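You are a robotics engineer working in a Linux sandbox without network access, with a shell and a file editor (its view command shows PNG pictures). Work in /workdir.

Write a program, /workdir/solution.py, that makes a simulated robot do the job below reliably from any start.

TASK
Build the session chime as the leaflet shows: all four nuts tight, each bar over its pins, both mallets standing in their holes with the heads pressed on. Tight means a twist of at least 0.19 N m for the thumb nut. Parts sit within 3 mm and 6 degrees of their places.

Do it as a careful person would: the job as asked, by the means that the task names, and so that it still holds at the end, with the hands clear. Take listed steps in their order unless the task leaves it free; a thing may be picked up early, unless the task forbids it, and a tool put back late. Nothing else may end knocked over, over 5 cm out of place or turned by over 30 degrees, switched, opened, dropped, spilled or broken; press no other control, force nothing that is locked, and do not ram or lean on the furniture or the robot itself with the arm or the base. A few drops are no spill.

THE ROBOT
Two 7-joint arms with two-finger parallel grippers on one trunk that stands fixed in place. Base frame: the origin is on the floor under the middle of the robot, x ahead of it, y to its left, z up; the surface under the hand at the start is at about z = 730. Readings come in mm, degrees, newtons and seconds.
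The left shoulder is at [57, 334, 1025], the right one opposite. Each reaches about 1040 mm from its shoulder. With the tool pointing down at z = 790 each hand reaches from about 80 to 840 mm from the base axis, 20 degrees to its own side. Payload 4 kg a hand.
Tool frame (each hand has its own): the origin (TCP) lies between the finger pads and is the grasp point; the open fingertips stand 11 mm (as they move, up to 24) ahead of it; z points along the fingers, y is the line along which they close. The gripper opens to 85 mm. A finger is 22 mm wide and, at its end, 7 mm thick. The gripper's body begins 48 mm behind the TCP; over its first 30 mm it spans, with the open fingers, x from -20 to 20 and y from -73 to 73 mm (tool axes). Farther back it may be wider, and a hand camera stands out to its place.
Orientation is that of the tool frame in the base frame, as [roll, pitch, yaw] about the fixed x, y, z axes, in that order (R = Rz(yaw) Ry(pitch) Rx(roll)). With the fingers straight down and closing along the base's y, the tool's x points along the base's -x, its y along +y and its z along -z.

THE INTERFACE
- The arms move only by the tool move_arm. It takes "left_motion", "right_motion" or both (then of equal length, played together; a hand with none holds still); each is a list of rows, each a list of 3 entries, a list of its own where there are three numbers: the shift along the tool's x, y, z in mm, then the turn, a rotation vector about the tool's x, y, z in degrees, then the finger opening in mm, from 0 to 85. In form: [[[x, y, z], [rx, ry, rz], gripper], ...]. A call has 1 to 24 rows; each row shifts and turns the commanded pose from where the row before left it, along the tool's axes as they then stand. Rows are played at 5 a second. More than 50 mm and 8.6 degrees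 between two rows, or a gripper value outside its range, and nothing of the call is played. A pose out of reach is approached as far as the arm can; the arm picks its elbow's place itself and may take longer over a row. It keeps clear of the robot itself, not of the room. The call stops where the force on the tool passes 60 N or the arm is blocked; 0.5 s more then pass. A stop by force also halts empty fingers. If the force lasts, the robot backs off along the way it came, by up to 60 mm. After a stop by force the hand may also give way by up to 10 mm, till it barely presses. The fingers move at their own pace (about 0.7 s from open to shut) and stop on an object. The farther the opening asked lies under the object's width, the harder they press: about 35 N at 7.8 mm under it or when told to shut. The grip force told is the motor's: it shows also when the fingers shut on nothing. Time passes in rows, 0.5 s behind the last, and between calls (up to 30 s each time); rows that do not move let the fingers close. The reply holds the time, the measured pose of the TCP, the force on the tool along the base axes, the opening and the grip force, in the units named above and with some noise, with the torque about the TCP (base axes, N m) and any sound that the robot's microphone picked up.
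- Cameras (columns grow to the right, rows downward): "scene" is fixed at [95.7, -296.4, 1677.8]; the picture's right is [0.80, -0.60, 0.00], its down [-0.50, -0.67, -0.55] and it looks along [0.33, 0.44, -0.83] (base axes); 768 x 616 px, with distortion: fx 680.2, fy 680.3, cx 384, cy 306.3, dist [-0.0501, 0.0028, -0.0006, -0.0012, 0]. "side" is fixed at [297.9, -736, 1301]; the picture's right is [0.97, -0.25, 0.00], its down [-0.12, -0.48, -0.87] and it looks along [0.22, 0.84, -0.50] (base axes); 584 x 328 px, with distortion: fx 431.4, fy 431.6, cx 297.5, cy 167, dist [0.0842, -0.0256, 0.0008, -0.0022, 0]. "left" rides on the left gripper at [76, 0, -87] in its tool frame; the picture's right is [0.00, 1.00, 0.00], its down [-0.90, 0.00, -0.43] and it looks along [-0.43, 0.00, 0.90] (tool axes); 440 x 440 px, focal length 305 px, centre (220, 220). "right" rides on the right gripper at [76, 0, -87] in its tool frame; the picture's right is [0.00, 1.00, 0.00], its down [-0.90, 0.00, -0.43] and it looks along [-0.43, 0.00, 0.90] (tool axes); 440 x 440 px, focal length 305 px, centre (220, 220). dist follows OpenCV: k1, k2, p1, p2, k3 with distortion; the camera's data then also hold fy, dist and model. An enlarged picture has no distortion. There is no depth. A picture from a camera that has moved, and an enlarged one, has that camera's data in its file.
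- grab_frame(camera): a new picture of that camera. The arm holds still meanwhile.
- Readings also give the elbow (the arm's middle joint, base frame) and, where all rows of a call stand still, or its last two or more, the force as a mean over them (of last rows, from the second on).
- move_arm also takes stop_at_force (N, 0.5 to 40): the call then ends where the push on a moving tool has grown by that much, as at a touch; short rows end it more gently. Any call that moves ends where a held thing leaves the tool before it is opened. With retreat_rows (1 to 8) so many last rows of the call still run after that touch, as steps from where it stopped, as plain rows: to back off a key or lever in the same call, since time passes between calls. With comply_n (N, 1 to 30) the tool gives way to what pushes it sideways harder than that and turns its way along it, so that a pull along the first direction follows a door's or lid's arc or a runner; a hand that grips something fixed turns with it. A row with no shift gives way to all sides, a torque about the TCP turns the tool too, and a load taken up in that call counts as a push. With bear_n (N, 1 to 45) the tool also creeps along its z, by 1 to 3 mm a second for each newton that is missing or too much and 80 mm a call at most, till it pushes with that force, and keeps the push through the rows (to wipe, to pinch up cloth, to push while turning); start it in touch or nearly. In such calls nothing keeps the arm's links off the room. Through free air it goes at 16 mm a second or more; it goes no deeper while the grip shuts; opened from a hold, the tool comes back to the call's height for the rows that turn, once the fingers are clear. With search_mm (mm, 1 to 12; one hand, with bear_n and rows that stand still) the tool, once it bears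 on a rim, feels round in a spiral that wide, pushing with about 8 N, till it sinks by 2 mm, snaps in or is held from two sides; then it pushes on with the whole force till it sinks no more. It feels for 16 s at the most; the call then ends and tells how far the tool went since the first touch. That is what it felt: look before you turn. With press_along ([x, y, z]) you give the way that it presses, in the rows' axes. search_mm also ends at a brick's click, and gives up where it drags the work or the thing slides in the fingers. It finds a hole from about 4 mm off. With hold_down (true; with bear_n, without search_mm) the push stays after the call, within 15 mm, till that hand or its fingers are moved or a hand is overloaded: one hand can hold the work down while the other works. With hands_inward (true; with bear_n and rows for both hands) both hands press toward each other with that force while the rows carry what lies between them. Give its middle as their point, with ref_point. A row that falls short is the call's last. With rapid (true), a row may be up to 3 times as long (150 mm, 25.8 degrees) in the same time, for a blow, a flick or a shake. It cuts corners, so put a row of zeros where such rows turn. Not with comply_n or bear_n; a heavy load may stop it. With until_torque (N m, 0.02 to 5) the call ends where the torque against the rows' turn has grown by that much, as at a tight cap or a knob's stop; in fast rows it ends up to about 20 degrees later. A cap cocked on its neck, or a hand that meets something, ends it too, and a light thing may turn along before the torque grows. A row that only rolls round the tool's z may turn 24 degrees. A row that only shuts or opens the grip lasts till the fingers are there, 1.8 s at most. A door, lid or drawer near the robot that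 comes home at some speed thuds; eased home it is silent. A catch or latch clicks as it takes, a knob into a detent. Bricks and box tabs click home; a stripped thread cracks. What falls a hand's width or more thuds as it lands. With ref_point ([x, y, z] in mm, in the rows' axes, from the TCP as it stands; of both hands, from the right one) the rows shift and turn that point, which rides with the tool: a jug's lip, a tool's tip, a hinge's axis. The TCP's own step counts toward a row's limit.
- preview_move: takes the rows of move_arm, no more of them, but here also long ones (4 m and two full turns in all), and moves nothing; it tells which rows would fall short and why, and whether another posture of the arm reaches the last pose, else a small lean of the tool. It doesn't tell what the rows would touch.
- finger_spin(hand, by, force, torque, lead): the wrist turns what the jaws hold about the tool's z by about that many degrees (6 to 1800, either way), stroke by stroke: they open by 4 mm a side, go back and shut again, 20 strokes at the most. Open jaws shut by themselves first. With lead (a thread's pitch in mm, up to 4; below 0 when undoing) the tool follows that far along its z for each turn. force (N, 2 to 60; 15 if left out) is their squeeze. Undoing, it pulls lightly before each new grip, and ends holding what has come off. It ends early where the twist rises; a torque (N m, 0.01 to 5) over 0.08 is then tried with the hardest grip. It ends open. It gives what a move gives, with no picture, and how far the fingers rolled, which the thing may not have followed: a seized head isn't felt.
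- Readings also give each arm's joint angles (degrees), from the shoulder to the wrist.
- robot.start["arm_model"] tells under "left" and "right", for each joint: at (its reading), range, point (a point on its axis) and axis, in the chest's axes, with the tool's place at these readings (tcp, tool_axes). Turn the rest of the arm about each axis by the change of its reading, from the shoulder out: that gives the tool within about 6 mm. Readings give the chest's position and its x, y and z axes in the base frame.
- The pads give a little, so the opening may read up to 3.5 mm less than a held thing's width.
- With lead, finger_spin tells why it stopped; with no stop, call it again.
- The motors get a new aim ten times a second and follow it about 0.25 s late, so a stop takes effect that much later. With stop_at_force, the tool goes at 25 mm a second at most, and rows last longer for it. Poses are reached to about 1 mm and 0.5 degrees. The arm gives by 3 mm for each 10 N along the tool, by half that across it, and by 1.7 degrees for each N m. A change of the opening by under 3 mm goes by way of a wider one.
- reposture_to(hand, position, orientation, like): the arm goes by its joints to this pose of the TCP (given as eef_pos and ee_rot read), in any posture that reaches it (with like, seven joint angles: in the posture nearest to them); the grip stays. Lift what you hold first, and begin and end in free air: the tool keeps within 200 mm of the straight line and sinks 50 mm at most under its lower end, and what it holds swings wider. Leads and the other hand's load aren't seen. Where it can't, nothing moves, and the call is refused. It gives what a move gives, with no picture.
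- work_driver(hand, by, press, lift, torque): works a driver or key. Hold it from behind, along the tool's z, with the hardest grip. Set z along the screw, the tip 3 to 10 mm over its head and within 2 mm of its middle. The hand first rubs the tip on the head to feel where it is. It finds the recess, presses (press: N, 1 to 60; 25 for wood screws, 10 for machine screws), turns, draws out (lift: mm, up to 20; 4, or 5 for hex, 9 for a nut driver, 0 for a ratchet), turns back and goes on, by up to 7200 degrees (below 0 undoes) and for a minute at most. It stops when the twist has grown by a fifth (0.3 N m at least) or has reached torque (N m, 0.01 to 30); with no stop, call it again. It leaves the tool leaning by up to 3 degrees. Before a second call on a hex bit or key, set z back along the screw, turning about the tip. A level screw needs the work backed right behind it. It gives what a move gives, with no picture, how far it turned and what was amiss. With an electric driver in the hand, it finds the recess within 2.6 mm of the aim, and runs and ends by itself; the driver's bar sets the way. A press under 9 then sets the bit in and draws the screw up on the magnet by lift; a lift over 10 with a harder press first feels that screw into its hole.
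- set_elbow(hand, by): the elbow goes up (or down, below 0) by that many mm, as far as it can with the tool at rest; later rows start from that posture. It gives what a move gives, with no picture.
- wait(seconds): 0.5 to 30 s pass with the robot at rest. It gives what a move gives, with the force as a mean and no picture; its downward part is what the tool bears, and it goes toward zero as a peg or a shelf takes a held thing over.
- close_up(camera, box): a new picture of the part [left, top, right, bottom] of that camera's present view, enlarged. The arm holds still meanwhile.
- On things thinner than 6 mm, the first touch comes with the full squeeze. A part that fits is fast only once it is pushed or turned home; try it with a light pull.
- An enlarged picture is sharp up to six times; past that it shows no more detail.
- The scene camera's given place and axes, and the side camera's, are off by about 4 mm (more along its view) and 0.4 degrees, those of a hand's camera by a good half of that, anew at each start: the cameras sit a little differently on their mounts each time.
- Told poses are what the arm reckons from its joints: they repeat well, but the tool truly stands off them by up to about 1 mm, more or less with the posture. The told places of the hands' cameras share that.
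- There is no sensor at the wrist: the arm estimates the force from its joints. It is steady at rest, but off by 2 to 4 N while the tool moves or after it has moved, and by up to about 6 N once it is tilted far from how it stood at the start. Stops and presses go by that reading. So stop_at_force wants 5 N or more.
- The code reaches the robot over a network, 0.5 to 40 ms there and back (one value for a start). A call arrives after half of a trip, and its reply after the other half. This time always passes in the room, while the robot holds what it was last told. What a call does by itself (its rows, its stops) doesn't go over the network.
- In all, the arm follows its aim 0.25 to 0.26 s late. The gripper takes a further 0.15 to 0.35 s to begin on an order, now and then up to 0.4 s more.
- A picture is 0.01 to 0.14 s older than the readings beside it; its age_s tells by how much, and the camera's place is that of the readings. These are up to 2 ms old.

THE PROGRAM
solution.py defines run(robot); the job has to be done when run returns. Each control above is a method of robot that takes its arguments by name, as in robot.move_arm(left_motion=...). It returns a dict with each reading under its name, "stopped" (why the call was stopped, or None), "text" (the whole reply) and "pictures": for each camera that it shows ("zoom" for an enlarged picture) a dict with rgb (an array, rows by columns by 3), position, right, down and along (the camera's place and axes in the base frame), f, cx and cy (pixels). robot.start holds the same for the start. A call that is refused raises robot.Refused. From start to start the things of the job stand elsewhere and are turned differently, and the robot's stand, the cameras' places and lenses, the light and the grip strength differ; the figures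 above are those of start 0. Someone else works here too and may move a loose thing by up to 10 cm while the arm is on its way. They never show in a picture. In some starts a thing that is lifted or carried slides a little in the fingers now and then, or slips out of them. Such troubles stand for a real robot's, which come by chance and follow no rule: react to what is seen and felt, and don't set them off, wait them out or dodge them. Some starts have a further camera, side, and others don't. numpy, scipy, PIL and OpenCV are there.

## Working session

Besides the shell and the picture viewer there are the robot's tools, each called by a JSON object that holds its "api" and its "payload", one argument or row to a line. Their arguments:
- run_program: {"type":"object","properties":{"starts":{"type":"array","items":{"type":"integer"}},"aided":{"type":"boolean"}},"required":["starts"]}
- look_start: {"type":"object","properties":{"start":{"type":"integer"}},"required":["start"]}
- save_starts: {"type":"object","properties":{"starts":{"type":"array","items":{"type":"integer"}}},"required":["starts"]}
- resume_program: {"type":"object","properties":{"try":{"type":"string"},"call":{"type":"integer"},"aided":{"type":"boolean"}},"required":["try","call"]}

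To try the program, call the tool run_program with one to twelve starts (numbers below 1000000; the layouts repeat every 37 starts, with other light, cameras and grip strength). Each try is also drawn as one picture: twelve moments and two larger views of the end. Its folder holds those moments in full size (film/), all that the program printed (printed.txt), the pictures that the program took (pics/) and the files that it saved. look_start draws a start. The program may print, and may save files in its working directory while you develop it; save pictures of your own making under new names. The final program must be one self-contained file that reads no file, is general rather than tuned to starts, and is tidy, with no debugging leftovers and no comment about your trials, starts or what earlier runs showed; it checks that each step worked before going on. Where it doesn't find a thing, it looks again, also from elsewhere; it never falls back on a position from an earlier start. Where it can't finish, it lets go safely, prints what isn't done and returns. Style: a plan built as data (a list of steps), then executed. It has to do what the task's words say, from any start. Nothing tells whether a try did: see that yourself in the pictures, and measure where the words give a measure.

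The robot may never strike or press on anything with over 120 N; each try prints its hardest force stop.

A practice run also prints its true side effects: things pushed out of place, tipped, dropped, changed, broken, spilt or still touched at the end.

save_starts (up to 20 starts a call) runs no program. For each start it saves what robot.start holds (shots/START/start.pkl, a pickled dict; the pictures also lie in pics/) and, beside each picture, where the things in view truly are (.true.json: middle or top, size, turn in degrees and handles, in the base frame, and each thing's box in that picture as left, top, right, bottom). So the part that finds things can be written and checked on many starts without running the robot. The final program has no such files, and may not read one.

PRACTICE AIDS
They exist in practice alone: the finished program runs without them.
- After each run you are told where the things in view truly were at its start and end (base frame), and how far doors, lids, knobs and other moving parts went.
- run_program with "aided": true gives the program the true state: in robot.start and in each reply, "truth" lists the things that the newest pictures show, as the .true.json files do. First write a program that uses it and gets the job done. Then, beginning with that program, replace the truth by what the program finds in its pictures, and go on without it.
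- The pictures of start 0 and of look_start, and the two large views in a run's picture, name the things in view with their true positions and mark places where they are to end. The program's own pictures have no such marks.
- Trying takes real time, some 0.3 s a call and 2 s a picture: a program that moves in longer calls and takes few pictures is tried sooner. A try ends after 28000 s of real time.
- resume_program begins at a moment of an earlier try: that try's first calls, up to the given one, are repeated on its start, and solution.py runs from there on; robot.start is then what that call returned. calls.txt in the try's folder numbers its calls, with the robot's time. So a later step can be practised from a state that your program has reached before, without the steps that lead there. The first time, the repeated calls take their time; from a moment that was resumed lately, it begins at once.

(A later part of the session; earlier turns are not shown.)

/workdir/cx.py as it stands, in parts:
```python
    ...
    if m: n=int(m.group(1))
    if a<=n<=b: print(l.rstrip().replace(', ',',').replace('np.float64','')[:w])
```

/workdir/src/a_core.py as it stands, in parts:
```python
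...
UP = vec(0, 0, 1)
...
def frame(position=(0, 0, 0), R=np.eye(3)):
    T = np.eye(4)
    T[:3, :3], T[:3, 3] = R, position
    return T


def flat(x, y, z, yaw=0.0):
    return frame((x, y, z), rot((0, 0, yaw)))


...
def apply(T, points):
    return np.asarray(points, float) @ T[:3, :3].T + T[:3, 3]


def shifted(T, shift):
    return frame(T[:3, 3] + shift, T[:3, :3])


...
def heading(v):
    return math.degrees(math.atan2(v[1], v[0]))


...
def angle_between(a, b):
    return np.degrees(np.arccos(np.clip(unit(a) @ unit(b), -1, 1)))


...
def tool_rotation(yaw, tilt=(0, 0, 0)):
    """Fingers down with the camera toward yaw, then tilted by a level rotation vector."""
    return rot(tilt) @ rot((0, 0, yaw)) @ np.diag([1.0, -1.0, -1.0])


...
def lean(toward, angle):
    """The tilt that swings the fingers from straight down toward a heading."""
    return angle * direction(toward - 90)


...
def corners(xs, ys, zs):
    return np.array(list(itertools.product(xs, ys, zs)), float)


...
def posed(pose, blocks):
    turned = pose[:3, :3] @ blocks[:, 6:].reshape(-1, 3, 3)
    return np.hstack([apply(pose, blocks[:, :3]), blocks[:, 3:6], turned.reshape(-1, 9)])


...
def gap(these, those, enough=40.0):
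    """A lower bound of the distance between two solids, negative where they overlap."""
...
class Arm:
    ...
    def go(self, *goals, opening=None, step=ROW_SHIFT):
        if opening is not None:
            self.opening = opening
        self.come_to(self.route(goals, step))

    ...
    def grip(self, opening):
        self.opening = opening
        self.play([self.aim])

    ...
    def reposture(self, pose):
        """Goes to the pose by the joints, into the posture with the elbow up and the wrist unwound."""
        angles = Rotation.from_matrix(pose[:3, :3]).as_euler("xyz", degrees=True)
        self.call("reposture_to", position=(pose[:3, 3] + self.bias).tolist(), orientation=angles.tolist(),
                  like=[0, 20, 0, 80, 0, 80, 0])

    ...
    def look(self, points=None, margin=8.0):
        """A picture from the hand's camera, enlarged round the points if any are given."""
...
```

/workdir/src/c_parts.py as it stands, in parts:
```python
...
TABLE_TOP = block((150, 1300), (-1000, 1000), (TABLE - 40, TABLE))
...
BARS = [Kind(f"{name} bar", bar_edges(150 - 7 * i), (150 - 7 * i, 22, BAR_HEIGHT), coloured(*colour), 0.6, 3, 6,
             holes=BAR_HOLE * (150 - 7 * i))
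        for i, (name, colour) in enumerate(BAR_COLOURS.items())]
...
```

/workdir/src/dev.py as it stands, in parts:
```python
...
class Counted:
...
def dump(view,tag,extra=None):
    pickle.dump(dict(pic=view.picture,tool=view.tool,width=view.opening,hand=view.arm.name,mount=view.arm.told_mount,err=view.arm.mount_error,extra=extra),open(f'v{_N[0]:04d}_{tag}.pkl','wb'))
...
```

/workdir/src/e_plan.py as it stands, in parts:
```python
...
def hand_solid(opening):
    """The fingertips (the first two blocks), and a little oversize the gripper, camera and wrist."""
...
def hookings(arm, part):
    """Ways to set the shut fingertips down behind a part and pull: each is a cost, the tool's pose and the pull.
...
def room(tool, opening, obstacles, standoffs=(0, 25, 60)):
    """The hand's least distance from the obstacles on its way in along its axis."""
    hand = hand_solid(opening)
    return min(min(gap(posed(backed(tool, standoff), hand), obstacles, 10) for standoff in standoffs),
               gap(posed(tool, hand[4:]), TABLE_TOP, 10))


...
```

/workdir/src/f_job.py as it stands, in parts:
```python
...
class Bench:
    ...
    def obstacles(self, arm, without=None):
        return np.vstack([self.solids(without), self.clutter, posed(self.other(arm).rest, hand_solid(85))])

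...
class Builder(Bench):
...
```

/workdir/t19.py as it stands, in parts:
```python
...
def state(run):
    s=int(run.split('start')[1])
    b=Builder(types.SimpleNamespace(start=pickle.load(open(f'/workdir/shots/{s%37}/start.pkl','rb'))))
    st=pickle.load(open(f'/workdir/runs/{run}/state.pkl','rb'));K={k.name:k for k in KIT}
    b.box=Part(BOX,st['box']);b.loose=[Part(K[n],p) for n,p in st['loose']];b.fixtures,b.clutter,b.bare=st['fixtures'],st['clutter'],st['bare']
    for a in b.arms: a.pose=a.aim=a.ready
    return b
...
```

```bash
cd /workdir; cat > t26.py <<'E'
from t19 import *
for run,P in(('014_start3',None),('014_start7',None),('014_start7',flat(1000,300,736,90))):
    b=state(run);part=[p for p in b.loose if p.kind is BARS[-1]][0];b.loose=[part];arm=b.arms[0]
    if P is not None: part.pose=P
    O=b.obstacles(arm,part);R=[]
    for c,tool,pull in hookings(arm,part):
        rs=[room(shifted(tool,s*pull),0,O) for s in(0,.5,1)]
        R.append((round(min(rs),1),round(c),round(angle_between(tool[:3,2],-UP)),round(heading(-pull)),len(R),tool,rs))
    R.sort(key=lambda r:r[:5]);print(run,len(R),[r[:4] for r in R[-4:]])
    if R:
      tool=R[-1][5];print(R[-1][6],[round(gap(posed(tool,h[None]),np.vstack([O,TABLE_TOP])),1) for h in hand_solid(0)],[o[:6].round().tolist() for o in O if gap(posed(tool,hand_solid(0)),o[None])<3][:5])
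E
python3 t26.py | sed 's/np.float64//g'
```

```text
014_start3 1 [((-10.3), 21, 52, -15)]
[(-10.287415473029498), (-8.141008193639706), (-0.5732858092740543)] [(1.5), (1.5), (7.0), (7.0), (19.1), (11.5), (3.9), (-0.4), (12.1), (-1.9), 40.0] [[956.0, 122.0, 864.0, 2.0, 210.0, 150.0]]
014_start7 25 [((-17.2), 47, 34, -11), ((-15.0), 50, 40, -11), ((-11.5), 69, 46, -51), ((-3.7), 72, 52, -51)]
[(-3.694654781313133), 10, 10] [(1.5), (1.5), (7.0), (3.6), (19.1), (8.4), (-0.8), (14.8), (-3.7), (2.5), 40.0] [[848.0, -82.0, 863.0, 2.0, 210.0, 150.0], [871.0, -82.0, 736.0, 100.0, 210.0, 5.0]]
014_start7 0 []
```

View /workdir/shots/3/pics/000_scene.png

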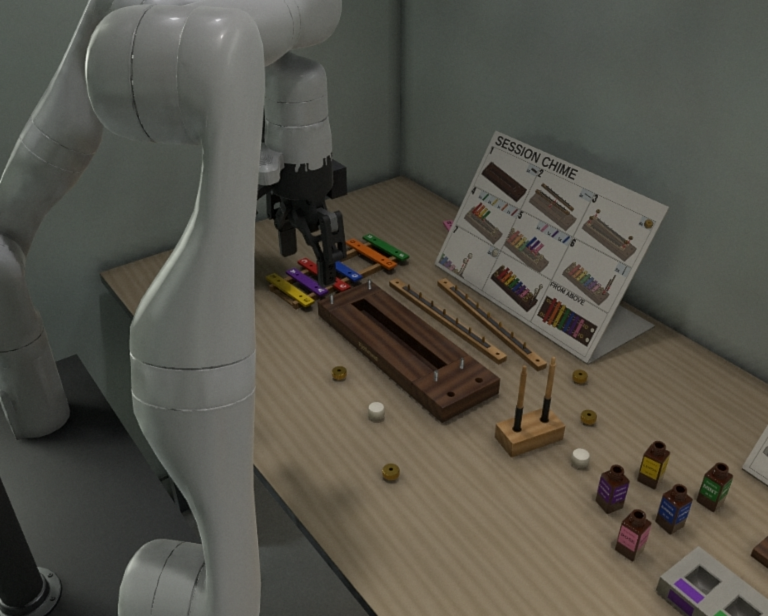

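```bash
cd /workdir
cat > src/x_hand.py <<'E'

def run(robot):
    robot = Counted(robot)
    b = Builder(robot); L, R = b.arms
    for arm in b.arms: arm.reposture(arm.ready)
    R.go(frame((520,-334,1080),tool_rotation(90,lean(90,75))))
    R.go(frame((520,-130,1040),tool_rotation(90,lean(90,100))))
    for yaw,w in ((0,0),(90,0),(90,31),(90,85),(45,31)):
        L.go(frame((520,330,990),tool_rotation(yaw)),opening=w); L.grip(w)
        pts=apply(L.pose,corners((-110,110),(-110,110),(30,-230)))
        dump(R.look(apply(L.pose,[(0,0,30),(0,0,-230)]),15),'hand',(L.pose,w))
E
./mk x_hand
```

```text
(no output)
```

{"api": "run_program", "payload": {
  "starts": [0]
}}

```text
start 0: the program ran to its end; ended at 36 s after 19 calls; force stops 0; side effects: none; picture: runs/017_start0/film.png
truly, at the start (base frame, mm): sound box middle [383.0, 40.0, 758.0], turned -102.0 degrees; pin rail middle [666.0, 42.0, 743.0], turned -92.0 degrees; pin rail middle [716.0, 136.0, 743.0], turned -93.0 degrees; red bar middle [462.0, 362.0, 747.0], turned 4.0 degrees; orange bar middle [587.0, 370.0, 747.0], turned 4.0 degrees; yellow bar middle [378.0, 357.0, 747.0], turned 4.0 degrees; green bar middle [629.0, 373.0, 747.0], turned 4.0 degrees; blue bar middle [504.0, 365.0, 747.0], turned 4.0 degrees; purple bar middle [420.0, 359.0, 747.0], turned 4.0 degrees; pink bar middle [551.0, 104.0, 733.0], turned 151.0 degrees; mallet stick middle [621.0, -163.0, 809.0], turned 78.0 degrees; mallet stick middle [670.0, -174.0, 809.0], turned 78.0 degrees; thumb nut middle [539.0, -206.0, 737.0], turned 94.0 degrees; thumb nut middle [555.0, -115.0, 737.0], turned 7.0 degrees; thumb nut middle [411.0, -203.0, 737.0], turned -123.0 degrees; thumb nut middle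 [616.0, -37.0, 737.0], turned -112.0 degrees
truly, at the end (base frame, mm): sound box middle [383.0, 40.0, 758.0], turned -102.0 degrees; pin rail middle [666.0, 42.0, 743.0], turned -92.0 degrees; pin rail middle [716.0, 136.0, 743.0], turned -93.0 degrees; red bar middle [462.0, 362.0, 747.0], turned 4.0 degrees; orange bar middle [587.0, 370.0, 747.0], turned 4.0 degrees; yellow bar middle [378.0, 357.0, 747.0], turned 4.0 degrees; green bar middle [629.0, 373.0, 747.0], turned 4.0 degrees; blue bar middle [504.0, 365.0, 747.0], turned 4.0 degrees; purple bar middle [420.0, 359.0, 747.0], turned 4.0 degrees; pink bar middle [551.0, 104.0, 733.0], turned 151.0 degrees; mallet stick middle [621.0, -163.0, 809.0], turned 78.0 degrees; mallet stick middle [670.0, -174.0, 809.0], turned 78.0 degrees; thumb nut middle [539.0, -206.0, 737.0], turned 94.0 degrees; thumb nut middle [555.0, -115.0, 737.0], turned 7.0 degrees; thumb nut middle [411.0, -203.0, 737.0], turned -123.0 degrees; thumb nut middle [616.0, -37.0, 737.0], turned -112.0 degrees
```

```bash
cd /workdir; ls; wc -l src/*.py; ls runs | tail -20
```

```text
__pycache__
ba.py
cal.pkl
cx.py
dv.py
exp0.py
m2.py
mk
mon.txt
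mont.py
pics
pk.py
runs
shots
solution.py
src
src_v1
start0
t1.py
t10.py
t11.py
t12.py
t13.py
t14.py
t15.py
t16.py
t17.py
t18.py
t19.py
t2.py
t20.py
t21.py
t22.py
t23.py
t24.py
t25.py
t26.py
t3.py
t4.py
t5.py
t6.py
t7.py
t8.py
t9.py
topv.py
tr.py
v
   388 src/a_core.py
   270 src/b_vision.py
   212 src/c_parts.py
   232 src/d_find.py
    34 src/dev.py
   203 src/e_plan.py
   618 src/f_job.py
    24 src/x_collect.py
    40 src/x_fast.py
    11 src/x_hand.py
     1 src/x_none.py
   123 src/x_try.py
  2156 total
010_start0
011_start0
012_start0
013_start1
013_start14
013_start17
013_start2
013_start3
013_start4
013_start5
013_start7
014_start1
014_start17
014_start3
014_start4
014_start5
014_start7
015_start3
016_start3
017_start0
```

```bash
cd /workdir; cat src/a_core.py
```

```text
"""Builds the session chime: rails, thumb nuts, bars, mallet sticks and heads.

Lengths are in mm, angles in degrees, poses are 4 x 4 matrices in the base frame.
"""
import functools
import itertools
import math
from collections import namedtuple

import cv2
import numpy as np
from scipy import ndimage, optimize
from scipy.spatial.transform import Rotation


class Trouble(Exception):
    """A step did not work out; it may be tried again."""


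class BoxMoved(Trouble):
    """The box is not where it was last seen."""


def note(*words):
    print(*words)


# ---------------------------------------------------------------- geometry

def vec(*values):
    return np.array(values, float)


UP = vec(0, 0, 1)


def unit(v):
    return v / np.maximum(np.linalg.norm(v, axis=-1, keepdims=True), 1e-9)


def rot(vector):
    return cv2.Rodrigues(np.radians(np.asarray(vector, float)))[0]


def rotvec(R):
    return Rotation.from_matrix(R).as_rotvec(degrees=True)


def frame(position=(0, 0, 0), R=np.eye(3)):
    T = np.eye(4)
    T[:3, :3], T[:3, 3] = R, position
    return T


def flat(x, y, z, yaw=0.0):
    return frame((x, y, z), rot((0, 0, yaw)))


def inv(T):
    return frame(-T[:3, :3].T @ T[:3, 3], T[:3, :3].T)


def apply(T, points):
    return np.asarray(points, float) @ T[:3, :3].T + T[:3, 3]


def shifted(T, shift):
    return frame(T[:3, 3] + shift, T[:3, :3])


def backed(tool, distance):
    return tool @ frame((0, 0, -distance))


def heading(v):
    return math.degrees(math.atan2(v[1], v[0]))


def direction(angle):
    return vec(math.cos(math.radians(angle)), math.sin(math.radians(angle)), 0)


def wrap(angle, period=360.0):
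    return (angle + period / 2) % period - period / 2


def angle_between(a, b):
    return np.degrees(np.arccos(np.clip(unit(a) @ unit(b), -1, 1)))


def swing(a, b):
    """The shortest turn that takes direction a to direction b, as a rotation vector."""
    return unit(np.cross(a, b)) * angle_between(a, b)


def tool_rotation(yaw, tilt=(0, 0, 0)):
    """Fingers down with the camera toward yaw, then tilted by a level rotation vector."""
    return rot(tilt) @ rot((0, 0, yaw)) @ np.diag([1.0, -1.0, -1.0])


def yaw_and_tilt(R):
    tilt = swing(-UP, R[:, 2])
    return heading((rot(tilt).T @ R)[:, 0]), tilt


def lean(toward, angle):
    """The tilt that swings the fingers from straight down toward a heading."""
    return angle * direction(toward - 90)


# ---------------------------------------------------------------- blocks
# Solids are arrays with one row for each block: its middle, half sizes and rotation.

NOTHING = np.empty((0, 15))


def corners(xs, ys, zs):
    return np.array(list(itertools.product(xs, ys, zs)), float)


def block(xs, ys, zs):
    ends = np.array([xs, ys, zs], float)
    return np.r_[ends.mean(1), np.abs(ends[:, 1] - ends[:, 0]) / 2, np.eye(3).ravel()][None]


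def posed(pose, blocks):
    turned = pose[:3, :3] @ blocks[:, 6:].reshape(-1, 3, 3)
    return np.hstack([apply(pose, blocks[:, :3]), blocks[:, 3:6], turned.reshape(-1, 9)])


def block_corners(blocks, margin=0.0):
    signs = corners((-1, 1), (-1, 1), (-1, 1))
    return blocks[:, None, :3] + np.einsum("nij,nkj->nki", blocks[:, 6:].reshape(-1, 3, 3),
                                           signs * (blocks[:, None, 3:6] + margin))


def gap(these, those, enough=40.0):
    """A lower bound of the distance between two solids, negative where they overlap."""
    spread = lambda b: np.einsum("nij,nj->ni", np.abs(b[:, 6:].reshape(-1, 3, 3)), b[:, 3:6])
    apart = np.abs(these[:, None, :3] - those[:, :3]) - spread(these)[:, None] - spread(those)
    i, k = np.nonzero(apart.max(-1) < enough)
    if not len(i):
        return enough
    a, b = these[i], those[k]
    A, B, offset = a[:, 6:].reshape(-1, 3, 3), b[:, 6:].reshape(-1, 3, 3), b[:, :3] - a[:, :3]
    across = np.abs(A.transpose(0, 2, 1) @ B)
    on_a = np.abs(np.einsum("nij,ni->nj", A, offset)) - a[:, 3:6] - np.einsum("nij,nj->ni", across, b[:, 3:6])
    on_b = np.abs(np.einsum("nij,ni->nj", B, offset)) - b[:, 3:6] - np.einsum("nij,ni->nj", across, a[:, 3:6])
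    return min(enough, np.hstack([on_a, on_b, apart[i, k]]).max(1).min())


def shaded(points, eye, blocks):
    """Which of the points a block hides from the eye."""
    middle, size = points.mean(0), np.ptp(points, axis=0).max() + 150
    blocks = blocks[np.linalg.norm(blocks[:, :3] - middle, axis=1) - np.linalg.norm(blocks[:, 3:6], axis=1) < size]
    R, half = blocks[:, 6:].reshape(-1, 3, 3), blocks[:, 3:6] - 0.4
    start = np.einsum("nij,pni->pnj", R, points[:, None] - blocks[:, :3])
    way = np.einsum("nij,pi->pnj", R, eye - points) + 1e-9
    a, b = (-half - start) / way, (half - start) / way
    return (np.maximum(np.minimum(a, b).max(-1), 0.012) < np.maximum(a, b).min(-1)).any(1)


# ---------------------------------------------------------------- arms

ROW_SHIFT, ROW_TURN, CALL_ROWS = 40.0, 8.3, 24
UPPER_ARM, FOREARM, WRIST_TO_TCP = 421.0, 314.5, 309.5
NEAREST, ARM_SPAN, STEEPEST, STRAIGHTEST = 265.0, 728.0, 82.0, 7.0


class Posture(namedtuple("Posture", "stretch rise bend twist elbow")):
    """stretch: from shoulder to wrist. rise: of the upper arm. bend and twist: of the last two joints."""

    def cramped(self):
        return self.stretch < NEAREST or self.rise > STEEPEST or self.bend < STRAIGHTEST


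def fingertip(opening):
    """How far the fingertips stand ahead of the TCP."""
    return 24.0 - 57.0 * (0.998 - np.sqrt(1 - (opening / 114.0 - 0.087) ** 2))


class Arm:
    def __init__(self, robot, name):
        self.robot, self.name = robot, name
        start = robot.start
        model = start["arm_model"][name]
        chest = frame(start["chest position"], np.array(start["chest axes"]).T)
        self.shoulder = apply(chest, model["point"][1])
        self.side = 1 if name == "left" else -1
        self.ready = frame((500, 334 * self.side, 1080), tool_rotation(0))
        self.rest = frame((715, 420 * self.side, 1285), tool_rotation(0, lean(0, 60)))
        self.bias, self.sounds = np.zeros(3), ""
        self.read(start)
        self.aim = self.pose.copy()
        self.opening = 85.0
        self.told_mount = inv(self.pose) @ camera_frame(start["pictures"][name])
        self.focal = start["pictures"][name]["f"]
        self.mount_error = np.eye(4)

    def read(self, reply):
        get = lambda key: np.array(reply[f"{self.name}_{key}"], float)
        self.pose = frame(get("eef_pos") - self.bias,
                          Rotation.from_euler("xyz", get("ee_rot"), degrees=True).as_matrix())
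        self.joints, self.force, self.moment = get("joint angles"), get("ft_force"), get("moment")
        self.width, self.elbow = float(get("grip_width")), get("elbow")
        self.stopped, self.text, self.reply = reply["stopped"], reply["text"], reply
        self.sounds += "".join(line for line in self.text.splitlines() if line.startswith("heard"))

    def send(self, control, **arguments):
        try:
            self.read(getattr(self.robot, control)(**arguments))
        except self.robot.Refused as refusal:
            raise Trouble(f"{control} was refused: {refusal}") from refusal

    @property
    def position(self):
        return self.pose[:3, 3]

    def correct(self, error):
        """Takes a measured error out of the arm's readings."""
        self.bias = self.bias + error
        self.pose, self.aim = shifted(self.pose, -error), shifted(self.aim, -error)

    def resting(self):
        return np.linalg.norm(self.position - self.rest[:3, 3]) < 15

    def posture(self, pose):
        """How the arm stands at the pose with its elbow up."""
        wrist = pose[:3, 3] - WRIST_TO_TCP * pose[:3, 2] - self.shoulder
        stretch, out = math.hypot(*wrist), direction(heading(wrist))
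        spread = (UPPER_ARM ** 2 + stretch ** 2 - FOREARM ** 2) / (2 * UPPER_ARM * stretch)
        rise = math.asin(wrist[2] / stretch) + math.acos(min(spread, 1))
        elbow = UPPER_ARM * (math.cos(rise) * out + math.sin(rise) * UP)
        x, y, z = (wrist - elbow) @ pose[:3, :3]
        inward = pose[:3, :3] @ vec(y, -x, 0) @ vec(-out[1], out[0], 0)
        hinge = vec(y, -x, 0) * np.sign(inward)
        return Posture(stretch, math.degrees(rise), math.degrees(math.atan2(inward, z)),
                       math.degrees(math.atan2(hinge[0], -hinge[1])), self.shoulder + elbow)

    def reaches(self, pose, margin=0.0):
        posture = self.posture(pose)
        return posture.stretch < ARM_SPAN - margin and posture.bend < 110 and not posture.cramped()

    def azimuth(self, point):
        return heading(point - self.shoulder)

    def twist(self, pose):
        return self.posture(pose).twist

    def present_twist(self, pose):
        """The twist at a pose on the present way, which may lie past half a turn."""
        if abs(wrap(self.twist(pose) - self.twist(self.pose))) > 20:
            return self.twist(pose)
        by_joint = -self.side * self.joints[6]
        return by_joint + wrap(self.twist(pose) - by_joint)

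    def path(self, start, goal, step=ROW_SHIFT):
        """Poses on the straight line to the goal; the wrist turns through the middle of its range."""
        (yaw0, tilt0), (yaw1, tilt1) = yaw_and_tilt(start[:3, :3]), yaw_and_tilt(goal[:3, :3])
        turn = wrap(yaw1 - yaw0)
        if abs(turn) > 20:
            turn += 360 * round((self.twist(goal) - self.present_twist(start) - turn) / 360)
        shift = goal[:3, 3] - start[:3, 3]
        count = int(np.ceil(max(1e-3, np.linalg.norm(shift) / step,
                                np.hypot(turn, np.linalg.norm(tilt1 - tilt0)) / (ROW_TURN - 0.3))))
        return [frame(start[:3, 3] + s * shift, tool_rotation(yaw0 + s * turn, tilt0 + s * (tilt1 - tilt0)))
                for s in np.arange(1, count + 1) / count]

    def rows(self, poses):
        rows, last = [], self.aim
        for pose in poses:
            step = inv(last) @ pose
            rows.append([step[:3, 3].tolist(), rotvec(step[:3, :3]).tolist(), float(self.opening)])
            last = pose
        return rows

    def play(self, poses, **options):
        """Sends the poses as rows; False if the motion was stopped on the way."""
        for first in range(0, len(poses), CALL_ROWS):
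            part = poses[first:first + CALL_ROWS]
            self.send("move_arm", **{f"{self.name}_motion": self.rows(part)}, **options)
            self.aim = self.pose.copy() if self.stopped or "commanded pose" in self.text else part[-1]
            trace(self, options)
            if self.stopped:
                return False
        return True

    def route(self, goals, step=ROW_SHIFT):
        poses, last = [], self.aim
        for goal in goals:
            poses += self.path(last, goal, step)[:-1] + [goal, goal]
            last = goal
        return poses

    def come_to(self, poses):
        """Plays the poses in free air and lets the hand come to rest at the last."""
        arrived = self.play(poses + [poses[-1]])
        off = inv(poses[-1]) @ self.pose
        distance, turn = np.linalg.norm(off[:3, 3]), rotvec(off[:3, :3])
        if not arrived or distance > 8 or np.linalg.norm(turn) > 3:
            log("SHORT", show(off), extra(self.text))  # dev
            self.aim = self.pose.copy()
            raise Trouble(f"the {self.name} arm did not get there ({self.stopped or 'out of reach'})")
        self.aim = self.aim @ frame((0.9 if distance > 1.2 else 0.4) * off[:3, 3], rot(0.4 * turn))

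    def go(self, *goals, opening=None, step=ROW_SHIFT):
        if opening is not None:
            self.opening = opening
        self.come_to(self.route(goals, step))

    def settle(self, goal, points, tolerance=0.45):
        """Goes to the goal and corrects till the points, given in the tool's frame, stand over their places."""
        self.go(goal, step=15)
        for attempt in range(6):
            miss = (apply(goal, points) - apply(self.pose, points))
            turn = rotvec(goal[:3, :3] @ self.pose[:3, :3].T)
            askew = attempt < 3 and abs(turn[2]) > 0.3 and np.linalg.norm(miss[0, :2] - miss[-1, :2]) > 2 * tolerance
            if np.linalg.norm(miss.mean(0)[:2]) < tolerance and not askew:
                return
            aim = frame(self.aim[:3, 3] + 0.8 * miss.mean(0), rot(0.8 * turn[2] * askew * UP) @ self.aim[:3, :3])
            self.come_to([shifted(aim, 2 * UP), aim, aim])

    def feel(self, shift, force=7.0, step=2.0):
        """Moves slowly by the shift; True if the hand touched something on the way."""
        goal = shifted(self.aim, shift)
        return not self.play(self.route([goal], step), stop_at_force=force)

    def close_in(self, goal):
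        """Advances along the tool's axis to the goal's depth, or to just short of a touch near it."""
        short = lambda: (goal[:3, 3] - self.position) @ goal[:3, 2]
        for _ in range(3):
            if short() > 0.7 and self.feel(short() * goal[:3, 2], step=3):
                if short() > 2.5:
                    raise Trouble("the fingers met something on the way in")
                self.go(backed(self.aim, 1.2))
                return

    def grip(self, opening):
        self.opening = opening
        self.play([self.aim])

    def call(self, control, **arguments):
        self.send(control, hand=self.name, **arguments)
        self.aim = self.pose.copy()
        trace(self, control)

    def raise_elbow(self):
        top = self.posture(self.pose).elbow
        if np.linalg.norm(top - self.elbow) > 70:
            self.call("set_elbow", by=float(top[2] - self.elbow[2] + 10))

    def reposture(self, pose):
        """Goes to the pose by the joints, into the posture with the elbow up and the wrist unwound."""
        angles = Rotation.from_matrix(pose[:3, :3]).as_euler("xyz", degrees=True)
        self.call("reposture_to", position=(pose[:3, 3] + self.bias).tolist(), orientation=angles.tolist(),
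                  like=[0, 20, 0, 80, 0, 80, 0])

    def unwind(self):
        """Brings an arm that has got into an awkward posture back to the usual one."""
        _, shoulder, swivel, _, forearm, wrist, _ = self.joints
        if min(shoulder, wrist) < 0 or max(abs(swivel), abs(forearm)) > 110:
            self.play(self.path(self.aim, frame((*self.position[:2], 1080), self.aim[:3, :3])))
            self.reposture(self.ready)

    def camera(self, pose=None):
        return (self.pose if pose is None else pose) @ self.told_mount @ self.mount_error

    def look(self, points=None, margin=8.0):
        """A picture from the hand's camera, enlarged round the points if any are given."""
        box = None
        if points is not None:
            seen = apply(inv(self.camera()), np.atleast_2d(points))
            depth = np.maximum(seen[:, 2:], 20)
            pixels = np.clip(220 + self.focal * seen[:, :2] / depth, 0, 440)
            low, high = pixels.min(0), pixels.max(0)
            half = int(np.clip((high - low).max() / 2 + self.focal * margin / depth.mean(), 37, 220))
            u, v = np.clip(np.round((low + high) / 2).astype(int), half, 440 - half).tolist()
            box = [u - half, v - half, u + half, v + half] if half < 200 else None
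        if box:
            picture = self.robot.close_up(camera=self.name, box=box)["pictures"]["zoom"]
        else:
            picture = self.robot.grab_frame(camera=self.name)["pictures"][self.name]
        return View(picture, self)


def camera_frame(picture):
    R = np.column_stack([picture["right"], picture["down"], picture["along"]])
    return frame(picture["position"], Rotation.from_matrix(R).as_matrix())
```

```bash
cd /workdir; cat src/e_plan.py
```

```text
# ---------------------------------------------------------------- grips

TILTS = (5, 9, 13, 17, 22, 28, 34, 40, 46, 52)
TWIST_LIMIT, LIFT, LOOK_OVER, PULL = 140.0, 30.0, 60.0, 55.0


@functools.lru_cache(None)
def hand_solid(opening):
    """The fingertips (the first two blocks), and a little oversize the gripper, camera and wrist."""
    tip, half, knuckle = fingertip(opening), opening / 2, 67 + 0.11 * opening
    fingers = [block(xs, side * (half + vec(0, thickness)), tip - vec(*zs))
               for xs, thickness, zs in (((-11, 11), 7, (0, 9)), ((-11, 11), 14, (9, 38)), ((-16, 16), 33, (35, 56)))
               for side in (-1, 1)]
    return np.vstack(fingers + [block((-23, 23), (-knuckle, knuckle), (-84, min(tip - 54, -42))),
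                                block((-66, 50), (-54, 54), (-190, -76)), block((45, 106), (-28, 28), (-125, -62)),
                                block((40, 112), (-50, 50), (-200, -100)), block((-54, 54), (-54, 54), (-365, -190))])


class Grip:
    """A way to take hold of a part: held is the part's pose in the tool's frame once it is gripped."""

    def __init__(self, arm, part, R, offset):
        kind, self.arm, self.part = part.kind, arm, part
        jaws = R[:, 1] @ part.pose[:3, :3]
        turn = wrap(heading(jaws) - 90, 180)
        self.skew, self.roll = 0.0 if kind.round else abs(turn), math.degrees(math.asin(abs(jaws[2])))
        spare = 18 if kind.round else 9 if self.skew < 1 else 16
        self.opening = round((kind.grip + 14 * math.sin(math.radians(self.skew))) / math.cos(math.radians(self.skew)) + spare)
        # Closing turns a part that lies askew till it is flat against the pads.
        grasped = part.pose @ flat(offset, 0, 0, turn)
        tip, asides = fingertip(kind.grip), vec(0, -3, 3, -6, 6, -8, 8, -10, 10, -12, 12)
        places = apply(grasped, (0, 0, -kind.waist)) + (kind.depth - kind.waist - tip) * R[:, 2] + np.outer(asides, R[:, 0])
        lowest = places[:, 2] + (block_corners(hand_solid(kind.grip)[:2]) @ R[2]).min()
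        places += np.outer(np.maximum(part.floor + 1.2 - lowest, 0) / R[2, 2], R[:, 2])
        flanks = (apply(grasped, kind.flanks) - places[:, None]) @ R
        covered = (np.abs(flanks[..., 0]) < 11) & (flanks[..., 2] < tip + 0.01)
        bites = covered.reshape(len(places), 2, -1).mean(2).min(1) * kind.band
        best = np.argmax(np.minimum(bites, 8) - 0.15 * np.abs(asides))
        self.bite, self.tool = bites[best], frame(places[best], R)
        self.held = inv(self.tool) @ grasped @ frame((-offset, 0, 0))
        self.relative = inv(part.pose) @ self.tool

    def cost(self):
        """What speaks against the grip, apart from its tilt and its surroundings."""
        lifted, looking = shifted(self.tool, LIFT * UP), backed(self.tool, self.part.kind.depth + LOOK_OVER)
        if self.bite < 2.8 or self.skew > 41 or not within_range(self.arm, self.tool, lifted, looking):
            return np.inf
        return 1.5 * self.roll + 0.4 * self.skew + 3 * max(0, 5 - self.bite) + posture_cost(self.arm, self.tool)


def posture_cost(arm, tool):
    posture = arm.posture(tool)
    return (0.12 * max(0, abs(posture.twist) - 45) + 0.25 * max(0, posture.stretch - ARM_SPAN + 25)
            + 0.03 * max(0, -arm.side * tool[1, 3]))


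def within_range(arm, *tools):
    return all(arm.reaches(tool) for tool in tools) and abs(arm.twist(tools[0])) < TWIST_LIMIT


def approaches(arm, part):
    """The tool's rotations and offsets along the part that are worth trying, each with a first cost."""
    kind, azimuth = part.kind, arm.azimuth(part.middle)
    line = part.pose[:3, 2 if kind.round else 0]
    ways = [azimuth + aside for aside in range(0, 360, 20)]
    if abs(line[2]) < 0.97:
        ways += [heading(line), heading(-line)]
    level_jaws = [tool_rotation(toward, lean(toward, tilt)) for toward in ways for tilt in TILTS]
    rotations = []
    for z in [-UP] + [R[:, 2] for R in level_jaws]:
        y = unit(np.cross(z, unit(line * (0, 0, 1)) if abs(line[2]) > 0.997 else line))
        rotations += [np.column_stack([np.cross(y, z) * side, y * side, z]) for side in (-1, 1) if y.any()]
    if abs(line[2]) > 0.997:
        rotations += [tool_rotation(azimuth + yaw) for yaw in range(-135, 136, 15)]
    if kind in BARS and part.floor == TABLE and part.pose[2, 3] < TABLE + BAR_HEIGHT + 3:
        rotations += [R @ rot((0, 0, skew)) for R in rotations for skew in (-40, -20, 20, 40)]
        rotations += [R for R in level_jaws if abs(R[:, 1] @ line) < 0.78]
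    offsets = (0,) if kind.round else (0, -35, 35, -70, 70) if kind is RAIL else (0, -12, 12, -26, 26, -40, 40)
    tilts = angle_between(np.array(rotations)[:, :, 2], -UP)
    return [(0.5 * tilt + abs(offset) * (0.15 if kind is RAIL else 0.3), R, offset)
            for R, tilt in zip(rotations, tilts)
            if abs(R[:, 1] @ part.pose[:3, 2]) < 0.36 and arm.reaches(frame(part.middle, R), -25 - offsets[-1])
            for offset in offsets]


def hookings(arm, part):
    """Ways to set the shut fingertips down behind a part and pull: each is a cost, the tool's pose and the pull.

    A bar is pulled by one end, so that it turns to point at the arm.
    """
    kind, azimuth, hand = part.kind, arm.azimuth(part.middle), hand_solid(0)
    offsets = 0.28 * kind.length * vec(-1, 1) if kind in BARS else [0]
    for offset, aside, tilt in itertools.product(offsets, (0, -20, 20, -40, 40, -70, 70), (0, *TILTS, 58)):
        toward, point = azimuth + aside, apply(part.pose, (offset, 0, -kind.height / 2))
        R = tool_rotation(toward, lean(toward, tilt))
        tool = frame(vec(*point[:2], part.floor + 1.5) - lowest_tip(R), R)
        while gap(posed(tool, hand), part.solid) < 5:
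            tool = shifted(tool, 3 * direction(toward))
        pull = -PULL * direction(toward)
        if within_range(arm, tool, backed(tool, LOOK_OVER), shifted(tool, pull)):
            yield 0.5 * tilt + 0.4 * abs(aside) + (point - part.middle) @ direction(azimuth), tool, pull


def lowest_tip(R):
    """The lowest point of the shut fingers, from the TCP."""
    tips = block_corners(posed(frame(R=R), hand_solid(0)[:2])).reshape(-1, 3)
    return tips[tips[:, 2] < tips[:, 2].min() + 0.5].mean(0)


def laying(kind, held, upright):
    """The tool's pose that puts the held part on the table, at the origin, upright or on its side; or None."""
    level = tool_rotation(0)
    axis = level @ held[:3, 2]
    top = axis if upright else unit(UP - axis * axis[2])
    if not top.any():
        return None
    turn = swing(top, UP)
    for slack in (0, 8, 16)[:1 if not kind.round else 3 if upright else 2]:
        tool = frame(R=rot(turn - unit(turn) * min(slack, np.linalg.norm(turn))) @ level)
        part = tool @ held
        tilt = math.hypot(*part[:2, 2])
        bottom = (min(part[2, 3], apply(part, (0, 0, -kind.height))[2]) - kind.width / 2 * tilt * (0.6 if upright else 1)
                  if kind.round else apply(part, kind.corners)[:, 2].min())
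        hand = block_corners(posed(tool, hand_solid(kind.grip + 12)))[..., 2].min(1)
        floor = min(bottom, hand[:2].min())
        if bottom - floor < 5 and hand[2:].min() - floor > 3 and hand[4:].min() - floor > 8:
            return shifted(tool, vec(*-apply(part, (0, 0, -kind.height / 2))[:2], TABLE - floor))
    return None


def room(tool, opening, obstacles, standoffs=(0, 25, 60)):
    """The hand's least distance from the obstacles on its way in along its axis."""
    hand = hand_solid(opening)
    return min(min(gap(posed(backed(tool, standoff), hand), obstacles, 10) for standoff in standoffs),
               gap(posed(tool, hand[4:]), TABLE_TOP, 10))


def cheapest(options, extra_cost):
    """The option with the least cost, and that cost. The extra part of it is worked out only as far as it can matter."""
    best, least = None, np.inf
    for cost, option in sorted(options, key=lambda pair: pair[0]):
        if cost >= least:
            break
        total = cost + extra_cost(option, least - cost)
        if total < least:
            best, least = option, total
    return best, least


def crowding(distance, least=0.3):
    return np.inf if distance < least else 1.5 * max(0, 8 - distance)


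def placing(arm, kind, held, goal, rise, obstacles):
    """The best of the part's equivalent poses at the goal for this hold, and its cost."""
    options = []
    for turn in range(0, 360, 15 if kind.round else 180):
        pose = goal @ flat(0, 0, 0, turn)
        tool = pose @ inv(held)
        if within_range(arm, tool, shifted(tool, rise * UP), backed(tool, kind.depth + LOOK_OVER)):
            options.append((posture_cost(arm, tool) + 0.01 * abs(arm.twist(tool)), pose))
    return cheapest(options, lambda pose, _: 0.5 * crowding(room(pose @ inv(held), kind.grip + 5, obstacles), -1))


def aimed(arm, point, distance, yaw, tilt):
    """The tool's pose that shows the point a little above the middle of the hand camera's picture."""
    R = tool_rotation(yaw, tilt)
    camera = frame(R=R) @ arm.told_mount
    return frame(point - distance * camera[:3, :3] @ unit(vec(0, -0.17, 1)) - camera[:3, 3], R)


def raised(arm, tool, height):
    """The pose at that height, moved toward the shoulder or away from it as far as the arm's range asks."""
    tool = frame((*tool[:2, 3], max(height, tool[2, 3])), tool[:3, :3])
    for _ in range(60):
        posture = arm.posture(tool)
        outward = -1 if posture.stretch > ARM_SPAN else int(posture.cramped())
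        if not outward:
            break
        tool = shifted(tool, 5 * outward * direction(arm.azimuth(apply(tool, (0, 0, -WRIST_TO_TCP)))))
    return tool


def safe_way(arm, goal, solid, obstacles):
    """Goals that lead up, across and down to the goal, as low as clears the obstacles; and by how much."""
    start, best = arm.aim, (None, -np.inf)
    clearance = lambda poses, enough: min(gap(posed(pose, solid), obstacles, enough) for pose in poses)
    for rise in (0, 15, 30, 50, 75, 105, 140, 180, 230):
        height = max(start[2, 3], goal[2, 3]) + rise
        up, over = raised(arm, start, height), raised(arm, goal, height)
        ends = clearance(arm.path(start, up, 20) + arm.path(over, goal, 20), 6)
        middle = vec(470, np.clip((up[1, 3] + over[1, 3]) / 2, -250, 250), height)
        for turning in ([], [frame(middle, up[:3, :3]), frame(middle, over[:3, :3])]):
            goals = [up] + turning + [over]
            across = [up] + [pose for a, b in zip(goals, goals[1:]) for pose in arm.path(a, b, 20)]
            margin = min(clearance(across, 16), 16 + 4 * min(ends - 2, 0))
            if margin >= 16:
                return goals + [goal], margin
            if margin > best[1] + 1:
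                best = goals + [goal], margin
    return best
```

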